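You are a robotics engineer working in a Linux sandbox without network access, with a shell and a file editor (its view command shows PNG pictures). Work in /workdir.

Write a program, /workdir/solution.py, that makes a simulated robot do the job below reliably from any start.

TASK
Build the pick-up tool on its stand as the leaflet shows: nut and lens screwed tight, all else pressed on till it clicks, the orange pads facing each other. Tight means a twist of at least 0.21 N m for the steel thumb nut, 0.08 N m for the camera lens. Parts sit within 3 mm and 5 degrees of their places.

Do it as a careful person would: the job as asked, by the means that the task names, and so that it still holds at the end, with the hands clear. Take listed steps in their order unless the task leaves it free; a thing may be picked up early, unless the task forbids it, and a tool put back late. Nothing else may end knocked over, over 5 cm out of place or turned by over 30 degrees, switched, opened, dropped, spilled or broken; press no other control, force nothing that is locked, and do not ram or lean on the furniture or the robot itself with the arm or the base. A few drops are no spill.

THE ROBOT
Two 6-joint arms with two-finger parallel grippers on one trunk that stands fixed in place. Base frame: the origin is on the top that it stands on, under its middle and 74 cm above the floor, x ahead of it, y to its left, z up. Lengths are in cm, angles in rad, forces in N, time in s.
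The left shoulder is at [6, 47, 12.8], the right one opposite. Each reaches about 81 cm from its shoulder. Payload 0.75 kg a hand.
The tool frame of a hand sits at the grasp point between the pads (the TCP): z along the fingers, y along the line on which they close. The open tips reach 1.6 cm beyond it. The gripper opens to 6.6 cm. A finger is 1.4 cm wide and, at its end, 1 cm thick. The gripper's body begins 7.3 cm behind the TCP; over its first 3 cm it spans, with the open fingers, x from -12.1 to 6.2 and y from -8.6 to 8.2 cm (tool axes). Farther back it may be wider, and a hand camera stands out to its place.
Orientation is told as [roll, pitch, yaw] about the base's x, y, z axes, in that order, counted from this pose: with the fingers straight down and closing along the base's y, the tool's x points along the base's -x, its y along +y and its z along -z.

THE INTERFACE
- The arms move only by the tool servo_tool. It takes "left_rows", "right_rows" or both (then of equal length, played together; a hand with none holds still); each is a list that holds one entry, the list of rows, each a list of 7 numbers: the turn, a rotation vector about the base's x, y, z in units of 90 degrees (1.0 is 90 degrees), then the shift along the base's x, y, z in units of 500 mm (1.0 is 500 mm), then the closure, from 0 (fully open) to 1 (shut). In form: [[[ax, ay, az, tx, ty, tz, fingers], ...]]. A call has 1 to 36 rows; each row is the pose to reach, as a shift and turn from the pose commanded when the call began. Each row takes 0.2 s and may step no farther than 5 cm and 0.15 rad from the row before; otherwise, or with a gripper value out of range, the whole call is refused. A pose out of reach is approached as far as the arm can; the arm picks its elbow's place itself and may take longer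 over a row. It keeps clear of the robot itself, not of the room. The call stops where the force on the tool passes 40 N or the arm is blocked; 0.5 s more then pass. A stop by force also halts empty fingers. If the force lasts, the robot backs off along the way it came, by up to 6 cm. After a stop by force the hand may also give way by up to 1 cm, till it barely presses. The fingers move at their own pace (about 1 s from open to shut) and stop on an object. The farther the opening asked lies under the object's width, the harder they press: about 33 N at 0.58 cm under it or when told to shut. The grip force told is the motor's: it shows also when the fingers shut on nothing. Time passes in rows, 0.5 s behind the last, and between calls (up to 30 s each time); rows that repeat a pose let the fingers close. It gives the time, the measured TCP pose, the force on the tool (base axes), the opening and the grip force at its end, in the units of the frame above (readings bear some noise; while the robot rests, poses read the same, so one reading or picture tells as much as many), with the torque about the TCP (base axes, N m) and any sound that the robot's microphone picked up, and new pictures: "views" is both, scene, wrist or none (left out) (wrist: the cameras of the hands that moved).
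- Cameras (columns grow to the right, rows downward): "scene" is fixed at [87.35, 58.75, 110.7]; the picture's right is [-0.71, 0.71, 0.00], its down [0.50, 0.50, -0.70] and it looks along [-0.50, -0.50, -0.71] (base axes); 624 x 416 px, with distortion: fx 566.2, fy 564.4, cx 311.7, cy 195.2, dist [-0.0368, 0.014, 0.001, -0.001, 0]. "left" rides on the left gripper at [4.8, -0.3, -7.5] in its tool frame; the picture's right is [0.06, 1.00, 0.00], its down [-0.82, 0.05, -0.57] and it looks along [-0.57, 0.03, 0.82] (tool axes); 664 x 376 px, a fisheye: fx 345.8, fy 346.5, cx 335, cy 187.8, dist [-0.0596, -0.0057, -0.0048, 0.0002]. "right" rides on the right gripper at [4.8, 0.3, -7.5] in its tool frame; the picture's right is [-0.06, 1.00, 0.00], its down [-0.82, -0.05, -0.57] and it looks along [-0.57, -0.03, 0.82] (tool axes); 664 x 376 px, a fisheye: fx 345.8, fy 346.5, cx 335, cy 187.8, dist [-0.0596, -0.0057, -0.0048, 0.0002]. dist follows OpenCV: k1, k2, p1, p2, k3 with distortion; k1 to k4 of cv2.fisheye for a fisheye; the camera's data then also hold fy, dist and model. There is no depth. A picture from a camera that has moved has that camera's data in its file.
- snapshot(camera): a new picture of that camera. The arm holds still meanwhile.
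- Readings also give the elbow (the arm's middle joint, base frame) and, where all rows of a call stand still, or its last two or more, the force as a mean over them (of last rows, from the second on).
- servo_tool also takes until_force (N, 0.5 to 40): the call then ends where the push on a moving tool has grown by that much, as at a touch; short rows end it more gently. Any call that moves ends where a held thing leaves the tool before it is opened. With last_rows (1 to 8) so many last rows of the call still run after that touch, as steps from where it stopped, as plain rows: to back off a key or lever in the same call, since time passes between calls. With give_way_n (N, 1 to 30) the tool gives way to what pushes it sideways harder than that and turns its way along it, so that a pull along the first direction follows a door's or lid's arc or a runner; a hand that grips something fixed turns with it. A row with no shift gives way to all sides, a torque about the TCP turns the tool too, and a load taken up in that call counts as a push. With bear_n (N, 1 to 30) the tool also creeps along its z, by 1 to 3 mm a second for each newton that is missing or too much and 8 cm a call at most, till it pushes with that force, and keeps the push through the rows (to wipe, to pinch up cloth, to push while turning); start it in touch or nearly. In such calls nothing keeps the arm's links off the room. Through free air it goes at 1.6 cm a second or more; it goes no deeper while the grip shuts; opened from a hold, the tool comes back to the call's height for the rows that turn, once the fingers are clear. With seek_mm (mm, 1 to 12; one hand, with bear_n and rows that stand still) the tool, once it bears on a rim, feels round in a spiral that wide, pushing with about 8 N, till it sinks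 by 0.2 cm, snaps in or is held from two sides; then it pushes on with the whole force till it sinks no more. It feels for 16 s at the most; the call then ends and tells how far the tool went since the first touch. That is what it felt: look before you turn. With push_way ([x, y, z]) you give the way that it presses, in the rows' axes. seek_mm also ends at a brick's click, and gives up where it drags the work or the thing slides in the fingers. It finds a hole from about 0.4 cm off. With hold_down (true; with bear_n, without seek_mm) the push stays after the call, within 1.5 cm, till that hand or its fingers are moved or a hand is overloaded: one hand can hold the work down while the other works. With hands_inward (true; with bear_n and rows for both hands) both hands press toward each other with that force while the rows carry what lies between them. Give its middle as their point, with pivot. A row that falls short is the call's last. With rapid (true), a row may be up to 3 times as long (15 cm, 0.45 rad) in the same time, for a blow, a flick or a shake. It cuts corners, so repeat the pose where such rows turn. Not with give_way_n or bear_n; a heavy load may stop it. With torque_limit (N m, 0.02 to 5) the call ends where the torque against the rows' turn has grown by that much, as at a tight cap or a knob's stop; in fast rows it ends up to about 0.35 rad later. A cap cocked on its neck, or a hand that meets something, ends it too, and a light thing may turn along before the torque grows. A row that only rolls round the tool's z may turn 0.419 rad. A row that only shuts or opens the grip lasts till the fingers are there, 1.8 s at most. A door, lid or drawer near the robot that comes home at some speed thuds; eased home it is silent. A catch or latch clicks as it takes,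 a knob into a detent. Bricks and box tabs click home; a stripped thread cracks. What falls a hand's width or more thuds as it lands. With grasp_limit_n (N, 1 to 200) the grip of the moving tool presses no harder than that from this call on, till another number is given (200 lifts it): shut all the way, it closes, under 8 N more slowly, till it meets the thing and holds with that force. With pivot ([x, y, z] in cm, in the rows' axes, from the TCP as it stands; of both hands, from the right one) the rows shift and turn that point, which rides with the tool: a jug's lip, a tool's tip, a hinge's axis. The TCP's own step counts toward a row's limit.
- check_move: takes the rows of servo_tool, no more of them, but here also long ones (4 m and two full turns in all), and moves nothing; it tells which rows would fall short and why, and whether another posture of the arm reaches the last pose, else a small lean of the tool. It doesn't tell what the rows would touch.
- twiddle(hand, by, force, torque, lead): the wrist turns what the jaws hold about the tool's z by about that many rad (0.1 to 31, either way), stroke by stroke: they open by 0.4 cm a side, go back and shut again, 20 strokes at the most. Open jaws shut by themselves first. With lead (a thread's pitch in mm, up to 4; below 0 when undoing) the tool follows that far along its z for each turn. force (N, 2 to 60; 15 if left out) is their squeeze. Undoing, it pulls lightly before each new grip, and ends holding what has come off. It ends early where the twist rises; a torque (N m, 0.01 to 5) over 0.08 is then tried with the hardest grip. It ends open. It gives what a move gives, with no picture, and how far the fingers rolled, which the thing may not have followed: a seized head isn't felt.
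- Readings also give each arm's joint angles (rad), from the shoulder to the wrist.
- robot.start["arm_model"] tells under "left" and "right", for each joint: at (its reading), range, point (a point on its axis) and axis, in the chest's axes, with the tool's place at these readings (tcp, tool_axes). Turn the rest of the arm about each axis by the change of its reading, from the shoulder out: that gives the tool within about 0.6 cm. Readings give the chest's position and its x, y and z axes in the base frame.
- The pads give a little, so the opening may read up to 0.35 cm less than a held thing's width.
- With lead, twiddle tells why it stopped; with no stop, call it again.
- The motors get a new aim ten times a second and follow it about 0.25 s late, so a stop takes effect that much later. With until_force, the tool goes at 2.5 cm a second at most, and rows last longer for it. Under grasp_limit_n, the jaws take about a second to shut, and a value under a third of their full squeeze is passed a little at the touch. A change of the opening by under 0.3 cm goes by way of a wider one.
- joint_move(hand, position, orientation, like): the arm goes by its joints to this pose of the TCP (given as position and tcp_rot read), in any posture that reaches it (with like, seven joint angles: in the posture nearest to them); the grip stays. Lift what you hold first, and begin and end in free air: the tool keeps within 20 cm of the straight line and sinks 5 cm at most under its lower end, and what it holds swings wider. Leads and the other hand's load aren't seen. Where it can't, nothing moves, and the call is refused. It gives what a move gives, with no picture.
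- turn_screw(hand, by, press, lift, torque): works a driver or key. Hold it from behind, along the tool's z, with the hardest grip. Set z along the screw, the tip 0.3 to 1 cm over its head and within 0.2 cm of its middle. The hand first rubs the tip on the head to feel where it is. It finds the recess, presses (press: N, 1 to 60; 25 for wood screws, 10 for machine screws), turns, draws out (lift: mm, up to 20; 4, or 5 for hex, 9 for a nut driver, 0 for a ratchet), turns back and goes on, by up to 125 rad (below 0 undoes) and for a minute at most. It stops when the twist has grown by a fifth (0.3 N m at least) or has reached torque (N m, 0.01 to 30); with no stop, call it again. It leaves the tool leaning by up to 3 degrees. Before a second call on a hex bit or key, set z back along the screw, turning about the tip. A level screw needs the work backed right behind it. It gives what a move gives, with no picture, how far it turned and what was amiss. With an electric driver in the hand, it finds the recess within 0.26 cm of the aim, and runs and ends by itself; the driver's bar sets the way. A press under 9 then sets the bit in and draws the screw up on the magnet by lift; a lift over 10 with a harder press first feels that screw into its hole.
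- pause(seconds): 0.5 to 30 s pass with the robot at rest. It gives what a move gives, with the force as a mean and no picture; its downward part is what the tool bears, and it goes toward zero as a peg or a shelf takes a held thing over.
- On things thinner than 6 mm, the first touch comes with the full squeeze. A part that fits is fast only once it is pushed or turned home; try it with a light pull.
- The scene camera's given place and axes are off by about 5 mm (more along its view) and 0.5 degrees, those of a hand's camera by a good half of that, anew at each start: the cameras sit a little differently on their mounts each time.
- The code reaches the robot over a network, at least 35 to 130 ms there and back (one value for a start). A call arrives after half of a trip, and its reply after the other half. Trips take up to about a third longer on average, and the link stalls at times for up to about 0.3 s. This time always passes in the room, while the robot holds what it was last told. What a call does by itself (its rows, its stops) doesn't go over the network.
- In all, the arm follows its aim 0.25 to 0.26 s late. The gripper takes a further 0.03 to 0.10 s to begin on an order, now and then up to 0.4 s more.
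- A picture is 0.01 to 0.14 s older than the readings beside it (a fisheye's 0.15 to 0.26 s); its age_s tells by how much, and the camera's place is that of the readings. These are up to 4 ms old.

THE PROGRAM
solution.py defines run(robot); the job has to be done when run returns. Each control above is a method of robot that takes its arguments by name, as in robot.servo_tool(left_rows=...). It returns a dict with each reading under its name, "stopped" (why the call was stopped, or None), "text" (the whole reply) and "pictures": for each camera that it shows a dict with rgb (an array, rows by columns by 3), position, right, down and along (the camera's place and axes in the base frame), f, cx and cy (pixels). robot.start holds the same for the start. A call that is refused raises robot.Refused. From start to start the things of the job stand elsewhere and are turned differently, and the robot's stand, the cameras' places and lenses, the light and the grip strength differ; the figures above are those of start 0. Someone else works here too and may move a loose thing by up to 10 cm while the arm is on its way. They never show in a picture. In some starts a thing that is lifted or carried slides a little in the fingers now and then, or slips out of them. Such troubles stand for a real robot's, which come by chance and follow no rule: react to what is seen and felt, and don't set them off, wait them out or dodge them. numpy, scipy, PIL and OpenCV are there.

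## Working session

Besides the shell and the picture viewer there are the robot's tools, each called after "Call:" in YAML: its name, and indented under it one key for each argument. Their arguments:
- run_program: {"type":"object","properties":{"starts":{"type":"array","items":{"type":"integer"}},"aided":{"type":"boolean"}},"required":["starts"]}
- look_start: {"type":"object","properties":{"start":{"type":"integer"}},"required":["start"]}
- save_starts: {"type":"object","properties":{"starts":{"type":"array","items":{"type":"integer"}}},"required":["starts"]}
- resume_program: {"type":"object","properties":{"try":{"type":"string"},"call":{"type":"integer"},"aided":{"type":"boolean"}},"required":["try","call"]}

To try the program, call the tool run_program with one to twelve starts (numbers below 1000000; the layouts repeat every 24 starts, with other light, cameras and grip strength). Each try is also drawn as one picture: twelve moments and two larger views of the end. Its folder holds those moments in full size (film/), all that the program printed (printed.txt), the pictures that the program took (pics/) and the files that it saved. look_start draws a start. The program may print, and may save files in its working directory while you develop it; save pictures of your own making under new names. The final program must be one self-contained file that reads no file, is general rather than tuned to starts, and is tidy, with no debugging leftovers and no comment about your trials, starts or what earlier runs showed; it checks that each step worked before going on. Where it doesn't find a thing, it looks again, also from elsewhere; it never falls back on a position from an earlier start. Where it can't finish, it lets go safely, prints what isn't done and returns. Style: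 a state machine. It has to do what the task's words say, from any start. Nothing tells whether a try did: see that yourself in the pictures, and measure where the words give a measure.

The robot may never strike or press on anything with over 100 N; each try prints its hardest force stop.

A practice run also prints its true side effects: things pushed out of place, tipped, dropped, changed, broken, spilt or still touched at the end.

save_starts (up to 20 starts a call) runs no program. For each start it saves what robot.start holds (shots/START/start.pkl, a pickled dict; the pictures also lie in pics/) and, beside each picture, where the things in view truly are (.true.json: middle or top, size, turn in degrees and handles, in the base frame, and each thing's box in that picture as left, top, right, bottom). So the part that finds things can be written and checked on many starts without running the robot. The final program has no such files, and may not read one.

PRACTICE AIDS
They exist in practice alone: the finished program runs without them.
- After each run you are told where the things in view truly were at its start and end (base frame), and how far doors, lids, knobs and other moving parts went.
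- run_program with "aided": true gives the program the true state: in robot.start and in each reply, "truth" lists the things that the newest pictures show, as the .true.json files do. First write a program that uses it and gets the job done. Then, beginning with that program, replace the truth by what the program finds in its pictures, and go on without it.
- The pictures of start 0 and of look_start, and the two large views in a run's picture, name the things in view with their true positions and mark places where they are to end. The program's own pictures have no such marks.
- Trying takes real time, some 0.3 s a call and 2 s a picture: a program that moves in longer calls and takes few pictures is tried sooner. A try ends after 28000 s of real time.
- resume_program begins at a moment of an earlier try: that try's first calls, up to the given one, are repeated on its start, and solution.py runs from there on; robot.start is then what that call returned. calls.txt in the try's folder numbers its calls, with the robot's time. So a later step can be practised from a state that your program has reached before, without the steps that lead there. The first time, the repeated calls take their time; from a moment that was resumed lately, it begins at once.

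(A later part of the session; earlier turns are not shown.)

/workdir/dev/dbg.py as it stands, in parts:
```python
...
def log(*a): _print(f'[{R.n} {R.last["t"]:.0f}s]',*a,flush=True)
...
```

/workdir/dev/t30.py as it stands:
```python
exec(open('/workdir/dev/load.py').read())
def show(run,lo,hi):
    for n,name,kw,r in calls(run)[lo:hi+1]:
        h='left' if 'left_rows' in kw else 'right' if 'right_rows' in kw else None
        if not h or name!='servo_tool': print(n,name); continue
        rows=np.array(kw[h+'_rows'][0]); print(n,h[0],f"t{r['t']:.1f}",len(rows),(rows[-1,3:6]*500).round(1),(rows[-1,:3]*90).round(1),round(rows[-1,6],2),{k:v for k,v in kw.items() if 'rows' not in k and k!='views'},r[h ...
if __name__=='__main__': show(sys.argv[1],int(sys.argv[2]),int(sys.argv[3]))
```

Call:
run_program:
  starts: [213,215,216,217,220,227,229,230,231,235,236,238]
  aided: true

```text
start 213: the program ran to its end; ended at 1412 s after 958 calls; force stops 0; side effects: none; picture: runs/051_start213/film.png
truly, at the start (base frame, cm): adapter plate middle [8.9, 22.9, 1.2], turned 89.0 degrees; steel thumb nut middle [34.3, 27.7, 1.0], turned -69.0 degrees; red air coupling middle [27.5, 3.4, 1.3], turned -86.0 degrees; blue air coupling middle [13.2, -14.5, 1.3], turned 169.0 degrees; black camera middle [20.3, 30.2, 2.5], turned -15.0 degrees; camera lens middle [24.6, 22.0, 1.8], turned -2.0 degrees; ring light middle [20.0, 43.5, 0.8], turned -60.0 degrees; white diffuser middle [36.8, 10.0, 0.6], turned 85.0 degrees; gripper body middle [30.9, -4.4, 2.0], turned 132.0 degrees; vacuum block middle [24.6, -12.6, 3.1], turned -95.0 degrees; gripper finger middle [20.6, 12.5, 2.2], turned 17.0 degrees; suction cup middle [22.2, -32.5, 1.0],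 turned -82.0 degrees; gripper finger middle [30.3, -12.8, 2.2], turned -46.0 degrees; suction cup middle [27.0, -18.1, 1.0], turned -64.0 degrees; leaflet middle [53.2, -7.3, 13.3], turned -89.0 degrees; finger rest middle [14.2, -26.0, 0.7], turned -90.0 degrees
truly, at the end (base frame, cm): adapter plate middle [12.7, -1.0, 5.5], turned -90.0 degrees; steel thumb nut middle [12.7, -1.0, 7.6], turned -165.0 degrees; red air coupling middle [8.9, 1.5, 6.4], turned -148.0 degrees; black camera middle [12.7, 5.5, 7.6], turned 90.0 degrees; camera lens middle [12.7, 5.5, 11.3], turned 47.0 degrees; ring light middle [12.7, 5.6, 12.4], turned -115.0 degrees; white diffuser middle [12.7, 5.6, 13.0], turned -139.0 degrees; gripper body middle [11.0, -7.3, 7.1], turned -90.0 degrees; vacuum block middle [16.1, -7.2, 8.2], turned -90.0 degrees; gripper finger middle [11.0, -5.8, 11.3], turned -90.0 degrees; suction cup middle [16.1, -5.6, 11.5], turned -158.0 degrees; gripper finger middle [11.0, -8.7, 11.3], turned 90.0 degrees; suction cup middle [16.1, -8.8, 11.5], turned 163.0 degrees; finger rest middle [14.2, -26.0, 0.7], turned -90.0 degrees; leaflet middle [53.2, -7.3, 13.3], turned -89.0 degrees
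[733 1082s] Trouble: the ring light slipped out of the left hand.
[763 1118s] Trouble: the ring light slipped out of the left hand.
[790 1155s] Trouble: the ring light slipped out of the left hand.
[820 1197s] Trouble: the ring light slipped out of the left hand.
[958 1412s] The tool is built.
[958 1412s] END real 2240

start 215: the program ran to its end; ended at 1288 s after 907 calls; force stops 0; side effects: none; picture: runs/051_start215/film.png
truly, at the start (base frame, cm): adapter plate middle [6.6, 24.2, 1.2], turned -107.0 degrees; steel thumb nut middle [20.3, 7.2, 1.0], turned -100.0 degrees; red air coupling middle [25.1, -12.3, 1.3], turned 110.0 degrees; blue air coupling middle [43.6, 9.5, 1.3], turned -163.0 degrees; black camera middle [18.6, 36.8, 2.5], turned 5.0 degrees; camera lens middle [5.6, 9.0, 1.8], turned -128.0 degrees; ring light middle [29.1, 31.6, 0.8], turned 13.0 degrees; white diffuser middle [28.1, -0.6, 0.6], turned 170.0 degrees; gripper body middle [35.4, -24.0, 2.0], turned -118.0 degrees; vacuum block middle [25.1, -19.6, 3.1], turned 104.0 degrees; gripper finger middle [21.0, -24.6, 2.2], turned -55.0 degrees; suction cup middle [23.3, -37.8, 1.0], turned 174.0 degrees; gripper finger middle [30.1, -31.6, 2.2], turned 51.0 degrees; suction cup middle [5.5, -26.7, 1.0], turned 90.0 degrees; leaflet middle [52.0, -18.1, 13.3], turned -93.0 degrees; finger rest middle [14.2, -31.0, 0.7], turned -90.0 degrees
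truly, at the end (base frame, cm): adapter plate middle [12.7, -6.1, 5.5], turned -90.0 degrees; steel thumb nut middle [12.7, -6.0, 7.6], turned -124.0 degrees; red air coupling middle [8.9, -3.5, 6.4], turned 82.0 degrees; blue air coupling middle [8.9, -6.9, 6.4], turned 138.0 degrees; black camera middle [12.7, 0.5, 7.6], turned 90.0 degrees; camera lens middle [12.7, 0.5, 11.3], turned 140.0 degrees; ring light middle [12.7, 0.5, 12.4], turned 15.0 degrees; white diffuser middle [12.7, 0.6, 13.0], turned 138.0 degrees; gripper body middle [10.9, -12.3, 7.1], turned -90.0 degrees; vacuum block middle [16.0, -12.2, 8.2], turned 90.0 degrees; gripper finger middle [10.9, -13.7, 11.3], turned 90.0 degrees; suction cup middle [16.0, -10.6, 11.5], turned -156.0 degrees; gripper finger middle [10.9, -10.8, 11.3], turned -90.0 degrees; suction cup middle [16.0, -13.8, 11.5], turned 165.0 degrees; finger rest middle [14.2, -31.0, 0.7], turned -90.0 degrees; leaflet middle [52.0, -18.1, 13.3], turned -93.0 degrees
[442 654s] Trouble: the right hand has no way there.
[467 698s] Trouble: the lens is not where it was.
[907 1288s] The tool is built.
[907 1288s] END real 2108

start 216: the program ran to its end; ended at 1392 s after 1001 calls; force stops 0; side effects: none; picture: runs/051_start216/film.png
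truly, at the start (base frame, cm): adapter plate middle [30.9, -27.9, 1.2], turned 90.0 degrees; steel thumb nut middle [14.1, -26.6, 1.0], turned 6.0 degrees; red air coupling middle [-3.2, 17.2, 1.3], turned -99.0 degrees; blue air coupling middle [36.2, 1.8, 1.3], turned 97.0 degrees; black camera middle [9.1, -5.8, 2.5], turned -27.0 degrees; camera lens middle [21.7, -17.2, 1.8], turned 10.0 degrees; ring light middle [5.6, -30.5, 0.8], turned -20.0 degrees; white diffuser middle [12.5, 7.7, 0.6], turned -93.0 degrees; gripper body middle [5.9, 21.1, 2.0], turned 51.0 degrees; vacuum block middle [21.9, 16.2, 3.1], turned -149.0 degrees; gripper finger middle [36.6, -2.0, 2.2], turned -12.0 degrees; suction cup middle [9.9, 29.3, 1.0], turned 104.0 degrees; gripper finger middle [13.4, -0.3, 2.2], turned 26.0 degrees; suction cup middle [33.1, 13.3, 1.0], turned -17.0 degrees; finger rest middle [20.8, 26.0, 0.7], turned 90.0 degrees
truly, at the end (base frame, cm): adapter plate middle [22.4, 1.0, 5.5], turned 90.0 degrees; steel thumb nut middle [22.3, 1.0, 7.6], turned -153.0 degrees; red air coupling middle [26.2, -1.6, 6.4], turned -20.0 degrees; blue air coupling middle [26.2, 1.8, 6.4], turned -41.0 degrees; black camera middle [22.4, -5.6, 7.6], turned -180.0 degrees; camera lens middle [22.4, -5.6, 11.3], turned 132.0 degrees; ring light middle [22.4, -5.6, 12.4], turned -35.0 degrees; white diffuser middle [22.4, -5.6, 13.0], turned -51.0 degrees; gripper body middle [24.2, 7.2, 7.1], turned 90.0 degrees; vacuum block middle [19.1, 7.2, 8.2], turned 90.0 degrees; gripper finger middle [24.2, 8.7, 11.3], turned -90.0 degrees; suction cup middle [19.1, 5.6, 11.5], turned -92.0 degrees; gripper finger middle [24.2, 5.8, 11.3], turned 89.0 degrees; suction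 cup middle [19.1, 8.8, 11.5], turned -164.0 degrees; finger rest middle [20.8, 26.0, 0.7], turned 90.0 degrees
[766 1118s] Trouble: the hand did not get down to the finger.
[1001 1392s] The tool is built.
[1001 1392s] END real 2328

start 217: the program ran to its end; ended at 1359 s after 894 calls; force stops 0; side effects: none; picture: runs/051_start217/film.png
truly, at the start (base frame, cm): adapter plate middle [8.8, 24.7, 1.2], turned 53.0 degrees; steel thumb nut middle [38.9, 17.3, 1.0], turned 53.0 degrees; red air coupling middle [32.8, -28.6, 1.3], turned 6.0 degrees; blue air coupling middle [35.9, -23.0, 1.3], turned -66.0 degrees; black camera middle [23.3, 21.0, 2.5], turned -14.0 degrees; camera lens middle [23.6, -7.0, 1.8], turned -105.0 degrees; ring light middle [31.8, 16.3, 0.8], turned -81.0 degrees; white diffuser middle [19.4, -21.4, 0.6], turned -179.0 degrees; gripper body middle [2.2, -18.4, 2.0], turned 135.0 degrees; vacuum block middle [26.4, -52.9, 3.1], turned 68.0 degrees; gripper finger middle [23.6, -34.1, 2.2], turned 68.0 degrees; suction cup middle [27.1, -24.3, 1.0], turned -48.0 degrees; gripper finger middle [9.6, -20.8, 2.2], turned 43.0 degrees; suction cup middle [31.0, -16.7, 1.0], turned 68.0 degrees; finger rest middle [14.2, -31.0, 0.7], turned -90.0 degrees; leaflet middle [51.6, -9.2, 13.3], turned -94.0 degrees
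truly, at the end (base frame, cm): adapter plate middle [12.8, -6.1, 5.5], turned -90.0 degrees; steel thumb nut middle [12.7, -6.0, 7.6], turned -162.0 degrees; red air coupling middle [8.9, -3.5, 6.4], turned -82.0 degrees; blue air coupling middle [9.0, -6.9, 6.4], turned 114.0 degrees; black camera middle [12.7, 0.5, 7.6], turned -90.0 degrees; camera lens middle [12.7, 0.5, 11.3], turned -137.0 degrees; ring light middle [12.7, 0.5, 12.4], turned -130.0 degrees; white diffuser middle [12.7, 0.5, 13.0], turned -89.0 degrees; gripper body middle [11.0, -12.3, 7.1], turned -90.0 degrees; vacuum block middle [16.1, -12.2, 8.2], turned 90.0 degrees; gripper finger middle [11.0, -13.7, 11.3], turned 90.0 degrees; suction cup middle [16.1, -10.6, 11.5], turned 45.0 degrees; gripper finger middle [11.0, -10.8, 11.3], turned -90.0 degrees; suction cup middle [16.1, -13.8, 11.5], turned 142.0 degrees; finger rest middle [14.2, -31.0, 0.7], turned -90.0 degrees; leaflet middle [51.6, -9.2, 13.3], turned -94.0 degrees
[370 599s] Trouble: the camera is not where it was.
[698 1069s] Trouble: the finger does not go in.
[718 1095s] Trouble: the finger does not go in.
[724 1104s] Trouble: the finger has shifted too far in the hand.
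[894 1359s] The tool is built.
[894 1359s] END real 2242

start 220: the program ran to its end; ended at 1250 s after 858 calls; force stops 0; side effects: none; picture: runs/051_start220/film.png
truly, at the start (base frame, cm): adapter plate middle [6.1, 30.1, 1.2], turned -84.0 degrees; steel thumb nut middle [9.1, 9.0, 1.0], turned 170.0 degrees; red air coupling middle [33.6, 6.4, 1.3], turned -66.0 degrees; blue air coupling middle [4.8, 10.0, 1.3], turned 150.0 degrees; black camera middle [20.1, 30.1, 2.5], turned -83.0 degrees; camera lens middle [24.3, -3.7, 1.8], turned -122.0 degrees; ring light middle [27.6, 19.8, 0.8], turned 68.0 degrees; white diffuser middle [34.6, -14.6, 0.6], turned 7.0 degrees; gripper body middle [26.4, -17.2, 2.0], turned 67.0 degrees; vacuum block middle [22.8, 6.1, 3.1], turned 129.0 degrees; gripper finger middle [4.2, -32.0, 2.2], turned 63.0 degrees; suction cup middle [26.2, -33.1, 1.0], turned 150.0 degrees; gripper finger middle [20.4, -41.6, 2.2], turned 149.0 degrees; suction cup middle [8.0, -21.1, 1.0], turned 150.0 degrees; leaflet middle [51.5, -11.3, 13.3], turned -87.0 degrees; finger rest middle [14.2, -31.0, 0.7], turned -90.0 degrees
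truly, at the end (base frame, cm): adapter plate middle [12.8, -6.1, 5.5], turned -90.0 degrees; steel thumb nut middle [12.7, -6.0, 7.6], turned 118.0 degrees; red air coupling middle [9.0, -3.5, 6.4], turned 24.0 degrees; blue air coupling middle [9.0, -6.9, 6.4], turned 106.0 degrees; black camera middle [12.7, 0.5, 7.6], turned 89.0 degrees; camera lens middle [12.7, 0.5, 11.3], turned -117.0 degrees; ring light middle [12.7, 0.5, 12.4], turned 56.0 degrees; white diffuser middle [12.7, 0.5, 13.0], turned -167.0 degrees; gripper body middle [11.0, -12.3, 7.1], turned 90.0 degrees; vacuum block middle [16.1, -12.3, 8.2], turned 90.0 degrees; gripper finger middle [11.0, -13.7, 11.3], turned 90.0 degrees; suction cup middle [16.1, -10.7, 11.5], turned -89.0 degrees; gripper finger middle [11.0, -10.8, 11.3], turned -90.0 degrees; suction cup middle [16.1, -13.9, 11.5], turned 120.0 degrees; finger rest middle [14.2, -31.0, 0.7], turned -90.0 degrees; leaflet middle [51.5, -11.3, 13.3], turned -87.0 degrees
[858 1250s] The tool is built.
[858 1250s] END real 2083

start 227: the program ran to its end; ended at 1476 s after 951 calls; force stops 0; side effects: none; picture: runs/051_start227/film.png
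truly, at the start (base frame, cm): adapter plate middle [17.0, -15.2, 1.2], turned -35.0 degrees; steel thumb nut middle [-0.2, -33.1, 1.0], turned 174.0 degrees; red air coupling middle [11.4, 22.0, 1.3], turned 172.0 degrees; blue air coupling middle [29.1, 16.4, 1.3], turned -55.0 degrees; black camera middle [35.0, -29.2, 2.5], turned -49.0 degrees; camera lens middle [12.1, 1.4, 1.8], turned -179.0 degrees; ring light middle [20.9, -30.6, 0.8], turned 0.0 degrees; white diffuser middle [1.5, -20.2, 0.6], turned 177.0 degrees; gripper body middle [28.5, 37.9, 2.0], turned 103.0 degrees; vacuum block middle [16.0, 13.5, 3.1], turned 169.0 degrees; gripper finger middle [15.4, 26.7, 2.2], turned 36.0 degrees; suction cup middle [35.5, 26.6, 1.0], turned -85.0 degrees; gripper finger middle [6.7, 11.3, 2.2], turned -33.0 degrees; suction cup middle [34.0, 16.3, 1.0], turned 96.0 degrees; finger rest middle [20.8, 26.0, 0.7], turned 90.0 degrees
truly, at the end (base frame, cm): adapter plate middle [22.3, 1.0, 5.5], turned 90.0 degrees; steel thumb nut middle [22.3, 1.0, 7.6], turned 27.0 degrees; red air coupling middle [26.1, -1.6, 6.4], turned 8.0 degrees; blue air coupling middle [26.1, 1.8, 6.4], turned -160.0 degrees; black camera middle [22.3, -5.6, 7.6], turned -90.0 degrees; camera lens middle [22.3, -5.6, 11.3], turned -102.0 degrees; ring light middle [22.3, -5.6, 12.3], turned 0.0 degrees; white diffuser middle [22.3, -5.6, 13.0], turned -166.0 degrees; gripper body middle [24.1, 7.2, 7.1], turned 90.0 degrees; vacuum block middle [19.0, 7.2, 8.2], turned 90.0 degrees; gripper finger middle [24.1, 8.6, 11.3], turned -90.0 degrees; suction cup middle [19.0, 5.6, 11.5], turned 139.0 degrees; gripper finger middle [24.1, 5.7, 11.4], turned 90.0 degrees; suction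 cup middle [19.0, 8.8, 11.5], turned -69.0 degrees; finger rest middle [20.8, 26.0, 0.7], turned 90.0 degrees
[769 1196s] Trouble: the left hand has no way there.
[772 1200s] Trouble: the left hand has no way there.
[774 1200s] Trouble: the left hand has no way there.
[808 1256s] Trouble: the left hand has no way there.
[951 1476s] Not all the mounted parts are clicked in.
[951 1476s] END real 2418

start 229: the program ran to its end; ended at 1429 s after 959 calls; force stops 0; side effects: none; picture: runs/051_start229/film.png
truly, at the start (base frame, cm): adapter plate middle [26.9, -19.2, 1.2], turned 84.0 degrees; steel thumb nut middle [-1.6, 8.3, 1.0], turned 48.0 degrees; red air coupling middle [27.6, 16.0, 1.3], turned -167.0 degrees; blue air coupling middle [27.9, 10.7, 1.3], turned -73.0 degrees; black camera middle [14.6, -19.5, 2.5], turned -111.0 degrees; camera lens middle [10.6, -33.1, 1.8], turned -30.0 degrees; ring light middle [9.3, -11.0, 0.8], turned 162.0 degrees; white diffuser middle [5.2, -22.7, 0.6], turned -77.0 degrees; gripper body middle [8.1, 5.6, 2.0], turned -136.0 degrees; vacuum block middle [9.1, 19.8, 3.1], turned -70.0 degrees; gripper finger middle [18.3, 31.6, 2.7], turned 156.0 degrees; suction cup middle [0.8, 27.5, 1.0], turned -76.0 degrees; gripper finger middle [8.6, 28.5, 2.2], turned 62.0 degrees; suction cup middle [29.4, 25.7, 1.0], turned -58.0 degrees; finger rest middle [16.7, 30.0, 0.7], turned 90.0 degrees
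truly, at the end (base frame, cm): adapter plate middle [17.3, 5.9, 5.5], turned 90.0 degrees; steel thumb nut middle [17.3, 6.0, 7.6], turned 177.0 degrees; red air coupling middle [21.1, 3.3, 6.4], turned -168.0 degrees; blue air coupling middle [21.1, 6.7, 6.4], turned -59.0 degrees; black camera middle [17.3, -0.7, 7.6], turned -90.0 degrees; camera lens middle [17.3, -0.7, 11.3], turned -106.0 degrees; ring light middle [17.3, -0.7, 12.4], turned 75.0 degrees; white diffuser middle [17.3, -0.7, 13.0], turned 121.0 degrees; gripper body middle [19.2, 12.1, 7.1], turned -90.0 degrees; vacuum block middle [14.1, 12.2, 8.2], turned -90.0 degrees; gripper finger middle [19.1, 10.7, 11.3], turned 89.0 degrees; suction cup middle [14.1, 13.8, 11.5], turned -16.0 degrees; gripper finger middle [19.2, 13.6, 11.3], turned -90.0 degrees; suction cup middle [14.0, 10.6, 11.5], turned 106.0 degrees; finger rest middle [16.6, 30.1, 0.7], turned 91.0 degrees
[93 200s] Trouble: the gripper body is not where it was.
[959 1429s] The tool is built.
[959 1429s] END real 2402

start 230: the program ran to its end; ended at 1262 s after 833 calls; force stops 0; side effects: none; picture: runs/051_start230/film.png
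truly, at the start (base frame, cm): adapter plate middle [8.2, 23.1, 1.2], turned -118.0 degrees; steel thumb nut middle [23.1, -2.0, 1.0], turned -126.0 degrees; red air coupling middle [-2.3, -13.3, 1.3], turned -45.0 degrees; blue air coupling middle [26.1, -28.8, 1.3], turned 158.0 degrees; black camera middle [33.4, 9.3, 2.5], turned 120.0 degrees; camera lens middle [23.8, 11.7, 1.8], turned 179.0 degrees; ring light middle [32.0, 18.1, 0.8], turned 47.0 degrees; white diffuser middle [23.0, 22.5, 0.6], turned -177.0 degrees; gripper body middle [29.4, -22.2, 2.0], turned -175.0 degrees; vacuum block middle [31.2, -5.1, 3.1], turned 113.0 degrees; gripper finger middle [32.7, -15.9, 2.2], turned 31.0 degrees; suction cup middle [26.0, 3.8, 1.0], turned 129.0 degrees; gripper finger middle [5.8, -14.8, 2.2], turned 18.0 degrees; suction cup middle [22.7, -6.8, 1.0], turned 106.0 degrees; leaflet middle [50.4, -4.9, 13.3], turned -93.0 degrees; finger rest middle [14.2, -26.0, 0.7], turned -90.0 degrees
truly, at the end (base frame, cm): adapter plate middle [12.7, -1.1, 5.5], turned -89.0 degrees; steel thumb nut middle [12.7, -1.0, 7.6], turned -179.0 degrees; red air coupling middle [8.9, 1.5, 6.4], turned -46.0 degrees; blue air coupling middle [9.0, -1.9, 6.5], turned 23.0 degrees; black camera middle [12.7, 5.5, 7.6], turned -89.0 degrees; camera lens middle [12.7, 5.5, 11.3], turned 133.0 degrees; ring light middle [12.7, 5.5, 12.4], turned 107.0 degrees; white diffuser middle [12.7, 5.5, 13.0], turned -103.0 degrees; gripper body middle [11.0, -7.3, 7.1], turned -89.0 degrees; vacuum block middle [16.1, -7.2, 8.2], turned 91.0 degrees; gripper finger middle [11.0, -5.8, 11.3], turned -90.0 degrees; suction cup middle [16.1, -5.6, 11.5], turned -161.0 degrees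; gripper finger middle [11.0, -8.7, 11.3], turned 90.0 degrees; suction cup middle [16.1, -8.8, 11.5], turned -59.0 degrees; finger rest middle [14.2, -26.0, 0.7], turned -90.0 degrees; leaflet middle [50.4, -4.9, 13.3], turned -93.0 degrees
[464 733s] Trouble: the hand did not get down to the lens.
[833 1262s] The tool is built.
[833 1262s] END real 2087

start 231: the program ran to its end; ended at 1993 s after 1390 calls; force stops 1, the hardest at 41 N; side effects: none; picture: runs/051_start231/film.png
truly, at the start (base frame, cm): adapter plate middle [5.0, 25.7, 1.2], turned 121.0 degrees; steel thumb nut middle [21.4, 17.9, 1.0], turned 151.0 degrees; red air coupling middle [15.1, 10.8, 1.3], turned -105.0 degrees; blue air coupling middle [19.1, -36.5, 1.3], turned 93.0 degrees; black camera middle [23.0, -5.2, 2.5], turned 29.0 degrees; camera lens middle [32.0, 12.2, 1.8], turned 161.0 degrees; ring light middle [21.4, 25.9, 0.8], turned -133.0 degrees; white diffuser middle [24.2, 3.3, 0.6], turned 51.0 degrees; gripper body middle [26.3, -39.5, 2.0], turned 132.0 degrees; vacuum block middle [34.8, -29.9, 3.1], turned 121.0 degrees; gripper finger middle [3.5, -13.2, 2.2], turned -76.0 degrees; suction cup middle [17.4, -19.1, 1.0], turned -113.0 degrees; gripper finger middle [0.9, -30.2, 2.2], turned 34.0 degrees; suction cup middle [5.2, -23.3, 1.0], turned -153.0 degrees; finger rest middle [14.2, -31.0, 0.7], turned -90.0 degrees; leaflet middle [50.7, -6.4, 13.3], turned -94.0 degrees
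truly, at the end (base frame, cm): adapter plate middle [12.7, -6.0, 5.5], turned -90.0 degrees; steel thumb nut middle [12.7, -6.0, 7.6], turned -57.0 degrees; red air coupling middle [8.9, -3.4, 6.4], turned 178.0 degrees; blue air coupling middle [8.9, -6.8, 6.4], turned 32.0 degrees; black camera middle [12.7, 0.6, 7.6], turned 1.0 degrees; camera lens middle [12.7, 0.6, 11.3], turned -32.0 degrees; ring light middle [12.7, 0.6, 12.4], turned -8.0 degrees; white diffuser middle [12.7, 0.6, 13.0], turned 44.0 degrees; gripper body middle [10.9, -12.2, 7.1], turned -90.0 degrees; vacuum block middle [16.0, -12.2, 8.2], turned -90.0 degrees; gripper finger middle [10.9, -10.7, 11.3], turned -90.0 degrees; suction cup middle [16.0, -13.8, 11.5], turned -82.0 degrees; gripper finger middle [10.9, -13.6, 11.3], turned 90.0 degrees; suction cup middle [16.0, -10.6, 11.5], turned -77.0 degrees; finger rest middle [14.2, -31.0, 0.7], turned -90.0 degrees; leaflet middle [50.7, -6.4, 13.3], turned -94.0 degrees
[419 651s] Trouble: the vacuum block does not go in.
[447 686s] Trouble: the vacuum block does not go in.
[477 723s] Trouble: the vacuum block does not go in.
[509 762s] Trouble: the vacuum block does not go in.
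[536 795s] Trouble: the vacuum block does not go in.
[602 891s] Trouble: the vacuum block does not go in.
[636 932s] Trouble: the vacuum block does not go in.
[663 966s] Trouble: the vacuum block does not go in.
[685 993s] Trouble: the vacuum block does not go in.
[713 1027s] Trouble: the vacuum block does not go in.
[1023 1487s] Trouble: the hand did not get down to the cup.
[1093 1579s] Trouble: the hand did not get down to the cup.
[1390 1993s] The tool is built.
[1390 1993s] END real 3178

start 235: the program ran to its end; ended at 1531 s after 1653 calls; force stops 0; side effects: none; picture: runs/051_start235/film.png
truly, at the start (base frame, cm): adapter plate middle [11.5, 30.8, 1.2], turned -84.0 degrees; steel thumb nut middle [-3.8, 13.8, 1.0], turned -82.0 degrees; red air coupling middle [22.0, -3.2, 1.3], turned -66.0 degrees; blue air coupling middle [20.9, -24.2, 1.3], turned -135.0 degrees; black camera middle [25.7, 37.4, 2.5], turned -12.0 degrees; camera lens middle [29.7, 0.5, 1.8], turned -56.0 degrees; ring light middle [43.2, 28.3, 0.8], turned 68.0 degrees; white diffuser middle [28.7, 21.6, 0.6], turned 167.0 degrees; gripper body middle [5.7, -15.3, 2.0], turned 117.0 degrees; vacuum block middle [24.8, 9.4, 3.1], turned 79.0 degrees; gripper finger middle [4.1, 7.9, 2.2], turned -1.0 degrees; suction cup middle [5.0, -33.9, 1.0], turned -133.0 degrees; gripper finger middle [6.1, -23.4, 2.2], turned -67.0 degrees; suction cup middle [5.0, -28.0, 1.0], turned 126.0 degrees; leaflet middle [47.3, 1.4, 13.3], turned -94.0 degrees; finger rest middle [14.2, -21.0, 0.7], turned -90.0 degrees
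truly, at the end (base frame, cm): adapter plate middle [12.7, 4.1, 5.5], turned -90.0 degrees; steel thumb nut middle [12.7, 4.0, 7.6], turned 118.0 degrees; red air coupling middle [8.9, 6.7, 6.5], turned -20.0 degrees; blue air coupling middle [8.8, 3.3, 6.4], turned -61.0 degrees; black camera middle [12.7, 10.7, 7.6], turned -91.0 degrees; camera lens middle [12.7, 10.7, 11.3], turned 18.0 degrees; ring light middle [12.7, 10.7, 12.4], turned 143.0 degrees; white diffuser middle [12.7, 10.7, 13.1], turned -59.0 degrees; gripper body middle [10.8, -2.1, 7.1], turned 89.0 degrees; vacuum block middle [15.9, -2.1, 8.2], turned 90.0 degrees; gripper finger middle [10.8, -3.6, 11.3], turned 88.0 degrees; suction cup middle [15.9, -3.7, 11.5], turned -14.0 degrees; gripper finger middle [10.8, -0.7, 11.3], turned -91.0 degrees; suction cup middle [15.9, -0.5, 11.5], turned 110.0 degrees; finger rest middle [14.2, -21.0, 0.7], turned -90.0 degrees; leaflet middle [47.3, 1.4, 13.3], turned -94.0 degrees
[698 765s] Trouble: the gripper body is not where it was.
[997 1081s] Trouble: the hand did not get down to the cup.
[1653 1531s] The tool is built.
[1653 1531s] END real 2637

start 236: the program ran to its end; ended at 1576 s after 1020 calls; force stops 0; side effects: none; picture: runs/051_start236/film.png
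truly, at the start (base frame, cm): adapter plate middle [13.7, 30.5, 1.2], turned -179.0 degrees; steel thumb nut middle [33.6, 29.6, 1.0], turned 176.0 degrees; red air coupling middle [26.4, -9.2, 1.3], turned -144.0 degrees; blue air coupling middle [7.9, 4.8, 1.3], turned 145.0 degrees; black camera middle [9.5, 13.4, 2.5], turned 112.0 degrees; camera lens middle [32.5, -8.2, 1.8], turned 21.0 degrees; ring light middle [23.2, 11.9, 0.8], turned 70.0 degrees; white diffuser middle [20.1, -14.1, 0.6], turned -6.0 degrees; gripper body middle [22.7, 0.1, 2.0], turned -109.0 degrees; vacuum block middle [39.2, -29.1, 3.1], turned -38.0 degrees; gripper finger middle [19.8, -21.2, 2.2], turned 160.0 degrees; suction cup middle [12.9, -21.2, 1.0], turned -48.0 degrees; gripper finger middle [22.6, -28.0, 2.2], turned -99.0 degrees; suction cup middle [28.6, -19.4, 1.0], turned 87.0 degrees; leaflet middle [47.0, -0.2, 13.3], turned -89.0 degrees; finger rest middle [14.2, -31.0, 0.7], turned -90.0 degrees
truly, at the end (base frame, cm): adapter plate middle [12.8, -6.1, 5.5], turned -90.0 degrees; steel thumb nut middle [12.7, -6.0, 7.6], turned 153.0 degrees; red air coupling middle [8.9, -3.5, 6.4], turned 156.0 degrees; blue air coupling middle [9.0, -6.9, 6.4], turned 70.0 degrees; black camera middle [12.7, 0.5, 7.6], turned 180.0 degrees; camera lens middle [12.7, 0.5, 11.3], turned -161.0 degrees; ring light middle [12.7, 0.5, 12.4], turned -108.0 degrees; white diffuser middle [12.7, 0.5, 13.0], turned -110.0 degrees; gripper body middle [11.0, -12.3, 7.1], turned -90.0 degrees; vacuum block middle [16.1, -12.3, 8.2], turned -90.0 degrees; gripper finger middle [11.0, -13.7, 11.3], turned 90.0 degrees; suction cup middle [16.1, -13.9, 11.5], turned -138.0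 degrees; gripper finger middle [11.0, -10.8, 11.3], turned -90.0 degrees; suction cup middle [16.1, -10.7, 11.5], turned 86.0 degrees; finger rest middle [14.2, -31.0, 0.7], turned -90.0 degrees
[733 1126s] Trouble: the finger does not go in.
[758 1157s] Trouble: the finger does not go in.
[764 1165s] Trouble: the finger has shifted too far in the hand.
[1020 1576s] The tool is built.
[1020 1576s] END real 2519

start 238: the program ran to its end; ended at 1252 s after 849 calls; force stops 0; side effects: none; picture: runs/051_start238/film.png
truly, at the start (base frame, cm): adapter plate middle [12.5, 31.5, 1.2], turned 25.0 degrees; steel thumb nut middle [20.5, -3.1, 1.0], turned 12.0 degrees; red air coupling middle [-1.4, -9.0, 1.3], turned -123.0 degrees; blue air coupling middle [21.0, -27.4, 1.3], turned 97.0 degrees; black camera middle [47.7, 16.3, 2.5], turned 36.0 degrees; camera lens middle [14.2, 16.4, 1.8], turned -85.0 degrees; ring light middle [31.2, 12.4, 0.8], turned 154.0 degrees; white diffuser middle [31.4, -4.1, 0.6], turned 145.0 degrees; gripper body middle [27.0, -44.8, 2.0], turned 68.0 degrees; vacuum block middle [25.7, -30.8, 3.1], turned -64.0 degrees; gripper finger middle [26.6, -17.8, 2.2], turned 117.0 degrees; suction cup middle [32.6, -14.0, 1.0], turned 106.0 degrees; gripper finger middle [21.0, -35.8, 2.2], turned 27.0 degrees; suction cup middle [38.4, -4.3, 1.0], turned -12.0 degrees; finger rest middle [14.2, -31.0, 0.7], turned -90.0 degrees; leaflet middle [52.3, -12.5, 13.3], turned -91.0 degrees
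truly, at the end (base frame, cm): adapter plate middle [12.7, -5.9, 5.5], turned -91.0 degrees; steel thumb nut middle [12.7, -6.0, 7.6], turned -174.0 degrees; red air coupling middle [9.0, -3.3, 6.4], turned -109.0 degrees; blue air coupling middle [8.9, -6.7, 6.4], turned 97.0 degrees; black camera middle [12.8, 0.7, 7.6], turned -91.0 degrees; camera lens middle [12.8, 0.7, 11.3], turned 45.0 degrees; ring light middle [12.8, 0.7, 12.3], turned -150.0 degrees; white diffuser middle [12.8, 0.7, 13.0], turned 117.0 degrees; gripper body middle [10.9, -12.1, 7.1], turned -90.0 degrees; vacuum block middle [16.0, -12.2, 8.2], turned 89.0 degrees; gripper finger middle [10.9, -10.7, 11.3], turned -91.0 degrees; suction cup middle [16.0, -10.6, 11.5], turned -180.0 degrees; gripper finger middle [10.9, -13.6, 11.3], turned 90.0 degrees; suction cup middle [16.0, -13.8, 11.5], turned -148.0 degrees; finger rest middle [14.2, -31.0, 0.7], turned -90.0 degrees; leaflet middle [52.3, -12.5, 13.3], turned -91.0 degrees
[849 1252s] The tool is built.
[849 1252s] END real 2063
```

```bash
cd /workdir; cat > dev/lg <<'E'
#!/bin/bash
# lg RUN LO HI
grep -v " see " /workdir/runs/$1/log.txt | awk -F'[][ ]' -v a=$2 -v b=$3 '$2>=a && $2<=b' | cut -c1-${4:-190}
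E
chmod +x dev/lg; dev/lg 051_start227 690 960; python3 dev/t30.py 051_start227 755 810 | cut -c1-170
```

```text
[699 1102s]   ! snap 
[699 1102s]  sink True SNAP 23.7/18 22.6/14 20.9/11 18.4/10 15.7/3 13.4/18 12.1/8 10.2/2 8.1/5 5.9/3 4.5/3 3.4/5 2.7/3 xy [-0.1 -0.3]
[699 1102s]  inserted None [ 0.3 -0.1 -0.8 -0.2 -0.5  0.2] grip 4.9
[702 1106s] CHECK finger SEARCH sup0.77 [-0.1 -0.  -0.1 -0.1  0.   0.6] true [24.1, 8.6] z9.1 yaw-90.0 tilt0
[708 1113s] == state702 real 1779s ring light [ 21. -31.] r c7.1 w5.78 13/0>16/0 (9s)
[711 1117s]  reset_aim
[713 1120s]  merit ring light 1.2
[716 1123s]  merit ring light 1.13
[734 1148s]   ! pop 
[744 1159s]  sink True  30.9/29 28.2/5 27.0/9 26.0/8 22.6/11 21.3/14 19.2/12 17.9/4 15.7/2 14.0/3 13.8/3 10.4/1 9.9/2 9.8/3 8.4/4 8.2/6 2.3/7 1.8/7 -2.1/2 xy [-0.2  0.1]
[745 1160s]  inserted None [ 0.3  0.1  3.9  0.7 -0.  -0.4] grip 3.2
[748 1165s] CHECK ring light PRESS sup0.68 [ 0.5  0.1  3.3  1.  -0.1 -0.4] true [22.3, -5.6] z11.9 yaw1.0 tilt1
[760 1180s]   ! snap 
[760 1180s]  sink True SNAP 14.2/29 13.1/21 8.6/12 7.6/8 6.6/6 6.4/5 6.3/5 6.2/5 6.0/6 4.1/7 2.8/6 xy [0.6 0.1]
[764 1186s] CHECK ring light SEARCH sup0.70 [ 0.4  0.3  0.1  1.3 -0.4 -0.4] true [22.3, -5.6] z11.5 yaw0.0 tilt1
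[764 1186s] == state764 real 1904s RESEAT (0s)
[768 1191s] RESEAT 6 camera [22. -5.] l c10.6 w4.06 0/-48>0/-48
[769 1196s] Trouble: the left hand has no way there.
[770 1200s] == state770 real 1920s RESEAT (0s)
[772 1200s] RESEAT 9 camera [22. -5.] l c10.6 w4.06 0/-48>0/-48
[772 1200s] Trouble: the left hand has no way there.
[772 1200s] == state770 real 1923s RESEAT (0s)
[774 1200s] RESEAT 14 camera [22. -5.] l c10.6 w4.06 0/-48>0/-48
[774 1200s] Trouble: the left hand has no way there.
[774 1200s] == state770 real 1927s RESEAT (0s)
[778 1210s] RESEAT 200 ring light [22. -5.] r c3.5 w5.78 16/-0>16/-0
[781 1216s]  merit ring light 1.22
[784 1220s]  merit ring light 1.18
[794 1234s]  sink False  3.5/0 3.5/0 3.5/0 3.5/1 3.4/2 3.4/2 3.3/4 3.3/4 3.3/4 xy [0.2 0.4]
[801 1242s]  press 18  7.3/4 7.0/5 6.9/4 6.9/4 6.6/3 6.5/4 6.7/4 6.7/4 xy [0.1 0.4]
[803 1246s]  reseated False
[803 1246s] == state803 real 2002s RESEAT (0s)
[807 1250s] RESEAT 200 camera [22. -5.] l c10.6 w4.06 0/-48>0/-48
[808 1256s] Trouble: the left hand has no way there.
[808 1256s] == state808 real 2014s RESEAT (0s)
[810 1256s] RESEAT 200 red coupling [26. -1.] l c8.6 w1.40 -120/-0>-120/-0
[813 1263s]  merit red coupling 1.18
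[816 1271s]  merit red coupling 1.15
[827 1287s]  sink False  3.5/0 3.5/0 3.5/1 3.4/1 3.4/2 3.4/2 3.3/2 3.3/2 3.3/2 xy [ 0.1 -0.2]
[834 1295s]  press 18  7.3/2 7.2/4 7.3/4 7.2/4 7.2/4 7.1/4 6.8/7 6.9/6 xy [ 0.4 -0.5]
[836 1299s]  reseated False
[836 1299s] == state836 real 2096s RESEAT (0s)
[838 1299s] RESEAT 200 blue coupling [26.  2.] l c9.6 w1.39 180/-12>180/-12
[841 1306s]  merit blue coupling 1.38
[844 1312s]  merit blue coupling 1.32
[846 1320s]   ! pop 
[854 1328s]  sink False  3.5/0 3.5/0 3.4/1 3.4/2 3.4/1 3.3/2 3.3/2 3.3/2 3.3/2 xy [-0.   0.1]
[861 1337s]   ! pop 
[862 1338s]  press 18  7.3/2 7.2/2 7.2/2 7.1/2 5.9/1 5.4/1 4.8/1 4.3/1 4.3/1 xy [ 0.1 -0.1]
[864 1342s]  reseated False
[864 1342s] == state864 real 2189s RESEAT (0s)
[866 1342s] RESEAT 200 blue coupling [26.  2.] l c9.5 w1.39 180/-12>180/-12
[869 1348s]  merit blue coupling 1.39
[872 1355s]  merit blue coupling 1.3
[882 1372s]  sink False  3.5/0 3.4/0 3.4/0 3.4/0 3.4/0 3.4/1 3.4/1 3.4/1 3.4/1 xy [ 0.  -0.1]
[889 1380s]   ! snap 
[890 1381s]  press 18 SNAP 7.4/1 7.5/4 7.5/4 6.6/2 4.8/3 4.8/3 4.3/4 4.1/2 4.2/3 xy [ 0.3 -0.1]
[892 1385s]  reseated True
[892 1385s] == state892 real 2276s RESEAT (0s)
[894 1385s] RESEAT 9 gripper body [24.  7.] l c6.6 w5.20 180/0>180/0
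[897 1390s]  merit gripper body 0.98
[900 1397s]  merit gripper body 1.01
[912 1415s]  sink False  3.5/0 3.5/0 3.4/0 3.4/0 3.4/0 1.5/2 1.5/3 1.4/2 1.4/3 1.4/3 1.4/3 xy [-0.1 -0.2]
[914 1421s]  reseated False
[920 1430s] == state914 real 2344s diffuser [  1. -20.] r c7.0 w5.77 15/0>31/1 (13s)
[923 1436s]  merit diffuser 1.22
[926 1439s]  merit diffuser 1.19
[946 1467s]   ! snap 
[946 1467s]  sink True SNAP 23.7/27 20.8/13 18.9/7 15.9/3 15.5/5 13.7/6 10.5/13 7.0/17 5.7/12 5.7/2 2.9/6 xy [-0.3 -0.6]
[946 1467s]  inserted None [-0.4 -0.5 -0.6 -0.7  0.4  0.1] grip 5.2
[949 1470s] CHECK diffuser SEARCH sup0.79 [-0.1 -0.1 -0.2 -0.4  0.7  0.1] true [22.3, -5.6] z12.4 yaw-166.0 tilt0
[949 1470s] == state949 real 2413s PARK (0s)
[951 1476s] Not all the mounted parts are clicked in.
[951 1476s] END real 2418
755 r t1175.2 2 [-0.1  0.3 -2. ] [-0.2  0.1  0. ] 0.39 {} [22.73, -5.45, 15.18] [ 0.5 -0.9 17.5] F [-2.9, -5.5, 4.4] 3.91 0.3  
756 r t1176.2 2 [-0.1  0.2 -2. ] [-0.2  0.1  0. ] 0.39 {} [22.74, -5.43, 15.17] [ 0.6 -0.9 17.5] F [-1.3, -2.9, 8.1] 3.98 0.9  
757 r t1177.2 2 [-0.2  0.1 -2. ] [-0.2  0.2  0. ] 0.39 {} [22.75, -5.43, 15.16] [ 0.7 -0.6 17.5] F [-4.2, -8.8, 5.5] 3.98 1.2  
758 r t1178.1 2 [-0.2  0.1 -2. ] [-0.2  0.2  0. ] 0.39 {} [22.76, -5.42, 15.14] [ 0.6 -0.5 17.5] F [-4.6, -9.2, 6.3] 3.98 0.9  
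759 r t1179.1 2 [-0.3 -0.  -0. ] [-0.   0.1  0. ] 0.39 {} [22.77, -5.41, 14.95] [ 0.4 -0.4 17.5] F [-1.7, -2.7, 7.8] 3.96 0.7  
760 r t1180.1 2 [ 0.   0.1 -2. ] [-0.2  0.1 -0. ] 0.39 {} [22.77, -5.4, 14.82] [ 0.4 -0.1 17.4] F [-2.4, -5.0, 6.6] 3.96 0.3 snap 
761 r t1182.3 8 [-0.6 -1.4 25.1] [ 3.  -1.2  0. ] 0.39 {} [22.76, -5.46, 15.43] [ 1.  -0.5 17.4] F [0.9, 2.6, -4.3] 3.93 0.1  
762 r t1183.9 5 [-1.6  0.7 10.5] [-2.6  0.2 -0.1] 0.39 {} [22.77, -5.62, 17.35] [-0.1 -0.2 17.4] F [-3.8, -11.1, -4.2] 3.93 0.1  
763 r t1185.1 1 [0. 0. 0.] [0. 0. 0.] 0.0 {} [22.79, -5.6, 17.36] [-0.2 -0.4 17.3] F [-1.7, -6.6, -1.0] 6.61 0.1  
764 r t1185.8 1 [0. 0. 0.] [0. 0. 0.] 0.0 {} [22.79, -5.59, 17.37] [-0.2 -0.4 17.3] F [-1.7, -6.7, -1.5] 6.61 0.1  
765 check_move
766 r t1191.2 16 [  53.3 -351.7   46.3] [ -1.1  -1.5 -15.8] 0.0 {} [27.87, -40.38, 22.68] [-1.  -1.9  1.7] F [5.7, 3.9, 4.5] 6.61 0.2  
767 check_move
768 check_move
769 l t1196.5 18 [ -48.8 -317.4  -63.7] [  2.8  -1.6 -90.4] 0.0 {} [23.31, 8.61, 15.94] [  0.7  -0.7 -91.3] F [-3.1, 10.0, -2.6] 6.6 0.0  
770 l t1200.4 11 [-0.9  1.8 48.5] [-0.8 -0.3 -0. ] 0.0 {} [23.4, 8.41, 19.91] [  0.4  -0.2 -91.6] F [-0.8, 0.5, -4.6] 6.6 0.0  
771 check_move
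772 check_move
773 check_move
774 check_move
775 check_move
776 l t1210.4 18 [ 50.1 316.4  14. ] [-3.1  2.  90.6] 0.0 {} [28.47, 39.73, 22.49] [-1.2 -2.8 -1.6] F [5.6, -3.3, 3.6] 6.6 0.0  
777 check_move
778 check_move
779 check_move
780 r t1214.7 17 [-56.5 356.1 -44.8] [ 0.6  1.6 15.5] 0.0 {} [22.23, -5.26, 17.52] [-1.  -0.3 17. ] F [-2.5, -10.7, -3.5] 6.61 0.0  
781 r t1215.5 1 [0. 0. 0.] [0. 0. 0.] 0.0 {} [22.23, -5.25, 17.52] [-0.9 -0.3 17. ] F [-3.0, -9.4, -3.4] 6.61 0.1  
782 r t1217.6 1 [0. 0. 0.] [0. 0. 0.] 0.0 {} [22.23, -5.22, 17.54] [-0.9 -0.4 17. ] F [-2.2, -7.9, -3.4] 6.61 0.0  
783 r t1219.2 5 [  6.1  -5.8 -18.3] [1.1 0.8 0.2] 0.0 {} [22.63, -5.34, 15.61] [ 0.2  0.  17.2] F [2.5, 8.8, 1.7] 6.61 0.1  
784 r t1220.0 1 [0. 0. 0.] [0. 0. 0.] 0.0 {} [22.63, -5.35, 15.6] [ 0.2  0.1 17.2] F [2.2, 8.0, 2.2] 6.61 0.0  
785 r t1224.3 11 [ -2.1  -0.1 -27.9] [-0.5  0.5  0.2] 0.0 {} [22.56, -5.46, 13.43] [ 0.7  0.3 17.3] F [0.4, 2.9, 4.7] 6.61 0.1  
786 r t1225.8 1 [0. 0. 0.] [0. 0. 0.] 1.0 {'grasp_limit_n': 200} [22.55, -5.46, 13.41] [ 0.8  0.3 17.3] F [-2.5, -4.9, 1.2] 5.51 32.5  
787 r t1226.8 2 [ 0.   0.1 -2. ] [-0.2  0.1  0. ] 1.0 {} [22.55, -5.46, 13.41] [ 0.7  0.3 17.3] F [-0.9, -0.7, 5.4] 5.51 32.9  
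788 r t1227.8 2 [ 0.   0.1 -2. ] [-0.2  0.1  0. ] 1.0 {} [22.55, -5.46, 13.41] [ 0.7  0.3 17.3] F [-1.6, -4.7, 6.8] 5.51 33.2  
789 r t1228.8 2 [ 0.   0.1 -2. ] [-0.2  0.1  0. ] 1.0 {} [22.56, -5.45, 13.41] [ 0.8  0.3 17.3] F [-0.2, 0.5, 12.6] 5.51 33.0  
790 r t1229.8 2 [ 0.  0. -2.] [-0.2  0.1  0. ] 1.0 {} [22.56, -5.44, 13.4] [ 0.8  0.3 17.4] F [-3.5, -6.8, 9.7] 5.51 33.0  
791 r t1230.8 2 [ 0.  0. -2.] [-0.2  0.1  0. ] 1.0 {} [22.56, -5.44, 13.4] [ 0.7  0.3 17.4] F [-3.1, -8.4, 11.9] 5.51 32.7  
792 r t1231.8 2 [ 0.  0. -2.] [-0.2  0.1  0. ] 1.0 {} [22.57, -5.41, 13.39] [ 0.5  0.5 17.4] F [-4.9, -9.3, 13.3] 5.51 32.7  
793 r t1232.8 2 [0. 0. 0.] [0. 0. 0.] 1.0 {} [22.57, -5.41, 13.39] [ 0.5  0.5 17.4] F [-4.6, -9.1, 14.1] 5.51 32.8  
794 r t1233.7 2 [0. 0. 0.] [0. 0. 0.] 1.0 {} [22.57, -5.41, 13.39] [ 0.5  0.5 17.4] F [-3.1, -8.6, 13.8] 5.51 32.3  
795 r t1234.9 3 [-0.3 -1.  -3.4] [-0.5  0.2  0. ] 1.0 {} [22.57, -5.4, 13.36] [ 0.5  0.5 17.4] F [-3.4, -3.1, 17.7] 5.51 32.4  
796 r t1236.1 3 [-0.3 -1.  -3.7] [-0.5  0.2  0. ] 1.0 {} [22.57, -5.41, 13.35] [ 0.5  0.5 17.4] F [-4.0, -7.8, 19.8] 5.51 32.4  
797 r t1237.3 3 [-0.3 -1.  -3.5] [-0.5  0.2  0. ] 1.0 {} [22.57, -5.41, 13.35] [ 0.5  0.5 17.5] F [-4.0, -5.9, 21.3] 5.51 33.1  
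798 r t1238.7 3 [-0.4 -1.1 -3.3] [-0.5  0.2  0. ] 1.0 {} [22.57, -5.42, 13.32] [ 0.5  0.5 17.5] F [-4.1, -9.1, 22.7] 5.51 33.2  
799 r t1239.9 3 [-0.4 -1.1 -3.6] [-0.5  0.2  0. ] 1.0 {} [22.56, -5.41, 13.31] [ 0.5  0.5 17.5] F [-3.3, -7.1, 27.4] 5.51 32.9  
800 r t1241.1 3 [-0.4 -1.1 -3.4] [-0.5  0.2  0. ] 1.0 {} [22.55, -5.41, 13.33] [ 0.5  0.5 17.5] F [-1.6, -3.6, 31.6] 5.51 32.6  
801 r t1242.1 2 [ 2.1  6.3 20.3] [ 2.9 -1.  -0. ] 1.0 {} [22.56, -5.41, 13.33] [ 0.5  0.5 17.5] F [-2.3, -2.5, 16.9] 5.51 32.8  
802 r t1243.9 1 [0. 0. 0.] [0. 0. 0.] 0.0 {} [22.55, -5.46, 13.35] [ 0.4  0.6 17.5] F [-1.6, -3.4, -0.8] 6.63 0.0  
803 r t1245.9 7 [ 0.8 -0.7 54.1] [ 2.6 -0.9 -0.4] 0.0 {} [22.6, -5.57, 16.02] [ 0.1  0.8 17.6] F [1.7, 3.0, -3.7] 6.63 0.0  
804 check_move
805 r t1250.4 17 [  51.7 -350.2   50.3] [ -2.3  -2.4 -15.6] 0.0 {} [27.97, -40.2, 22.75] [-0.7 -1.8  1.7] F [6.6, 3.3, 3.7] 6.63 0.1  
806 check_move
807 check_move
808 l t1255.9 18 [ -52.3 -317.2  -31.4] [  4.3   1.  -91.1] 0.0 {} [23.03, 8.49, 19.05] [  0.    1.2 -91.9] F [-4.4, 10.0, -4.8] 6.6 0.1  
809 check_move
810 check_move
```

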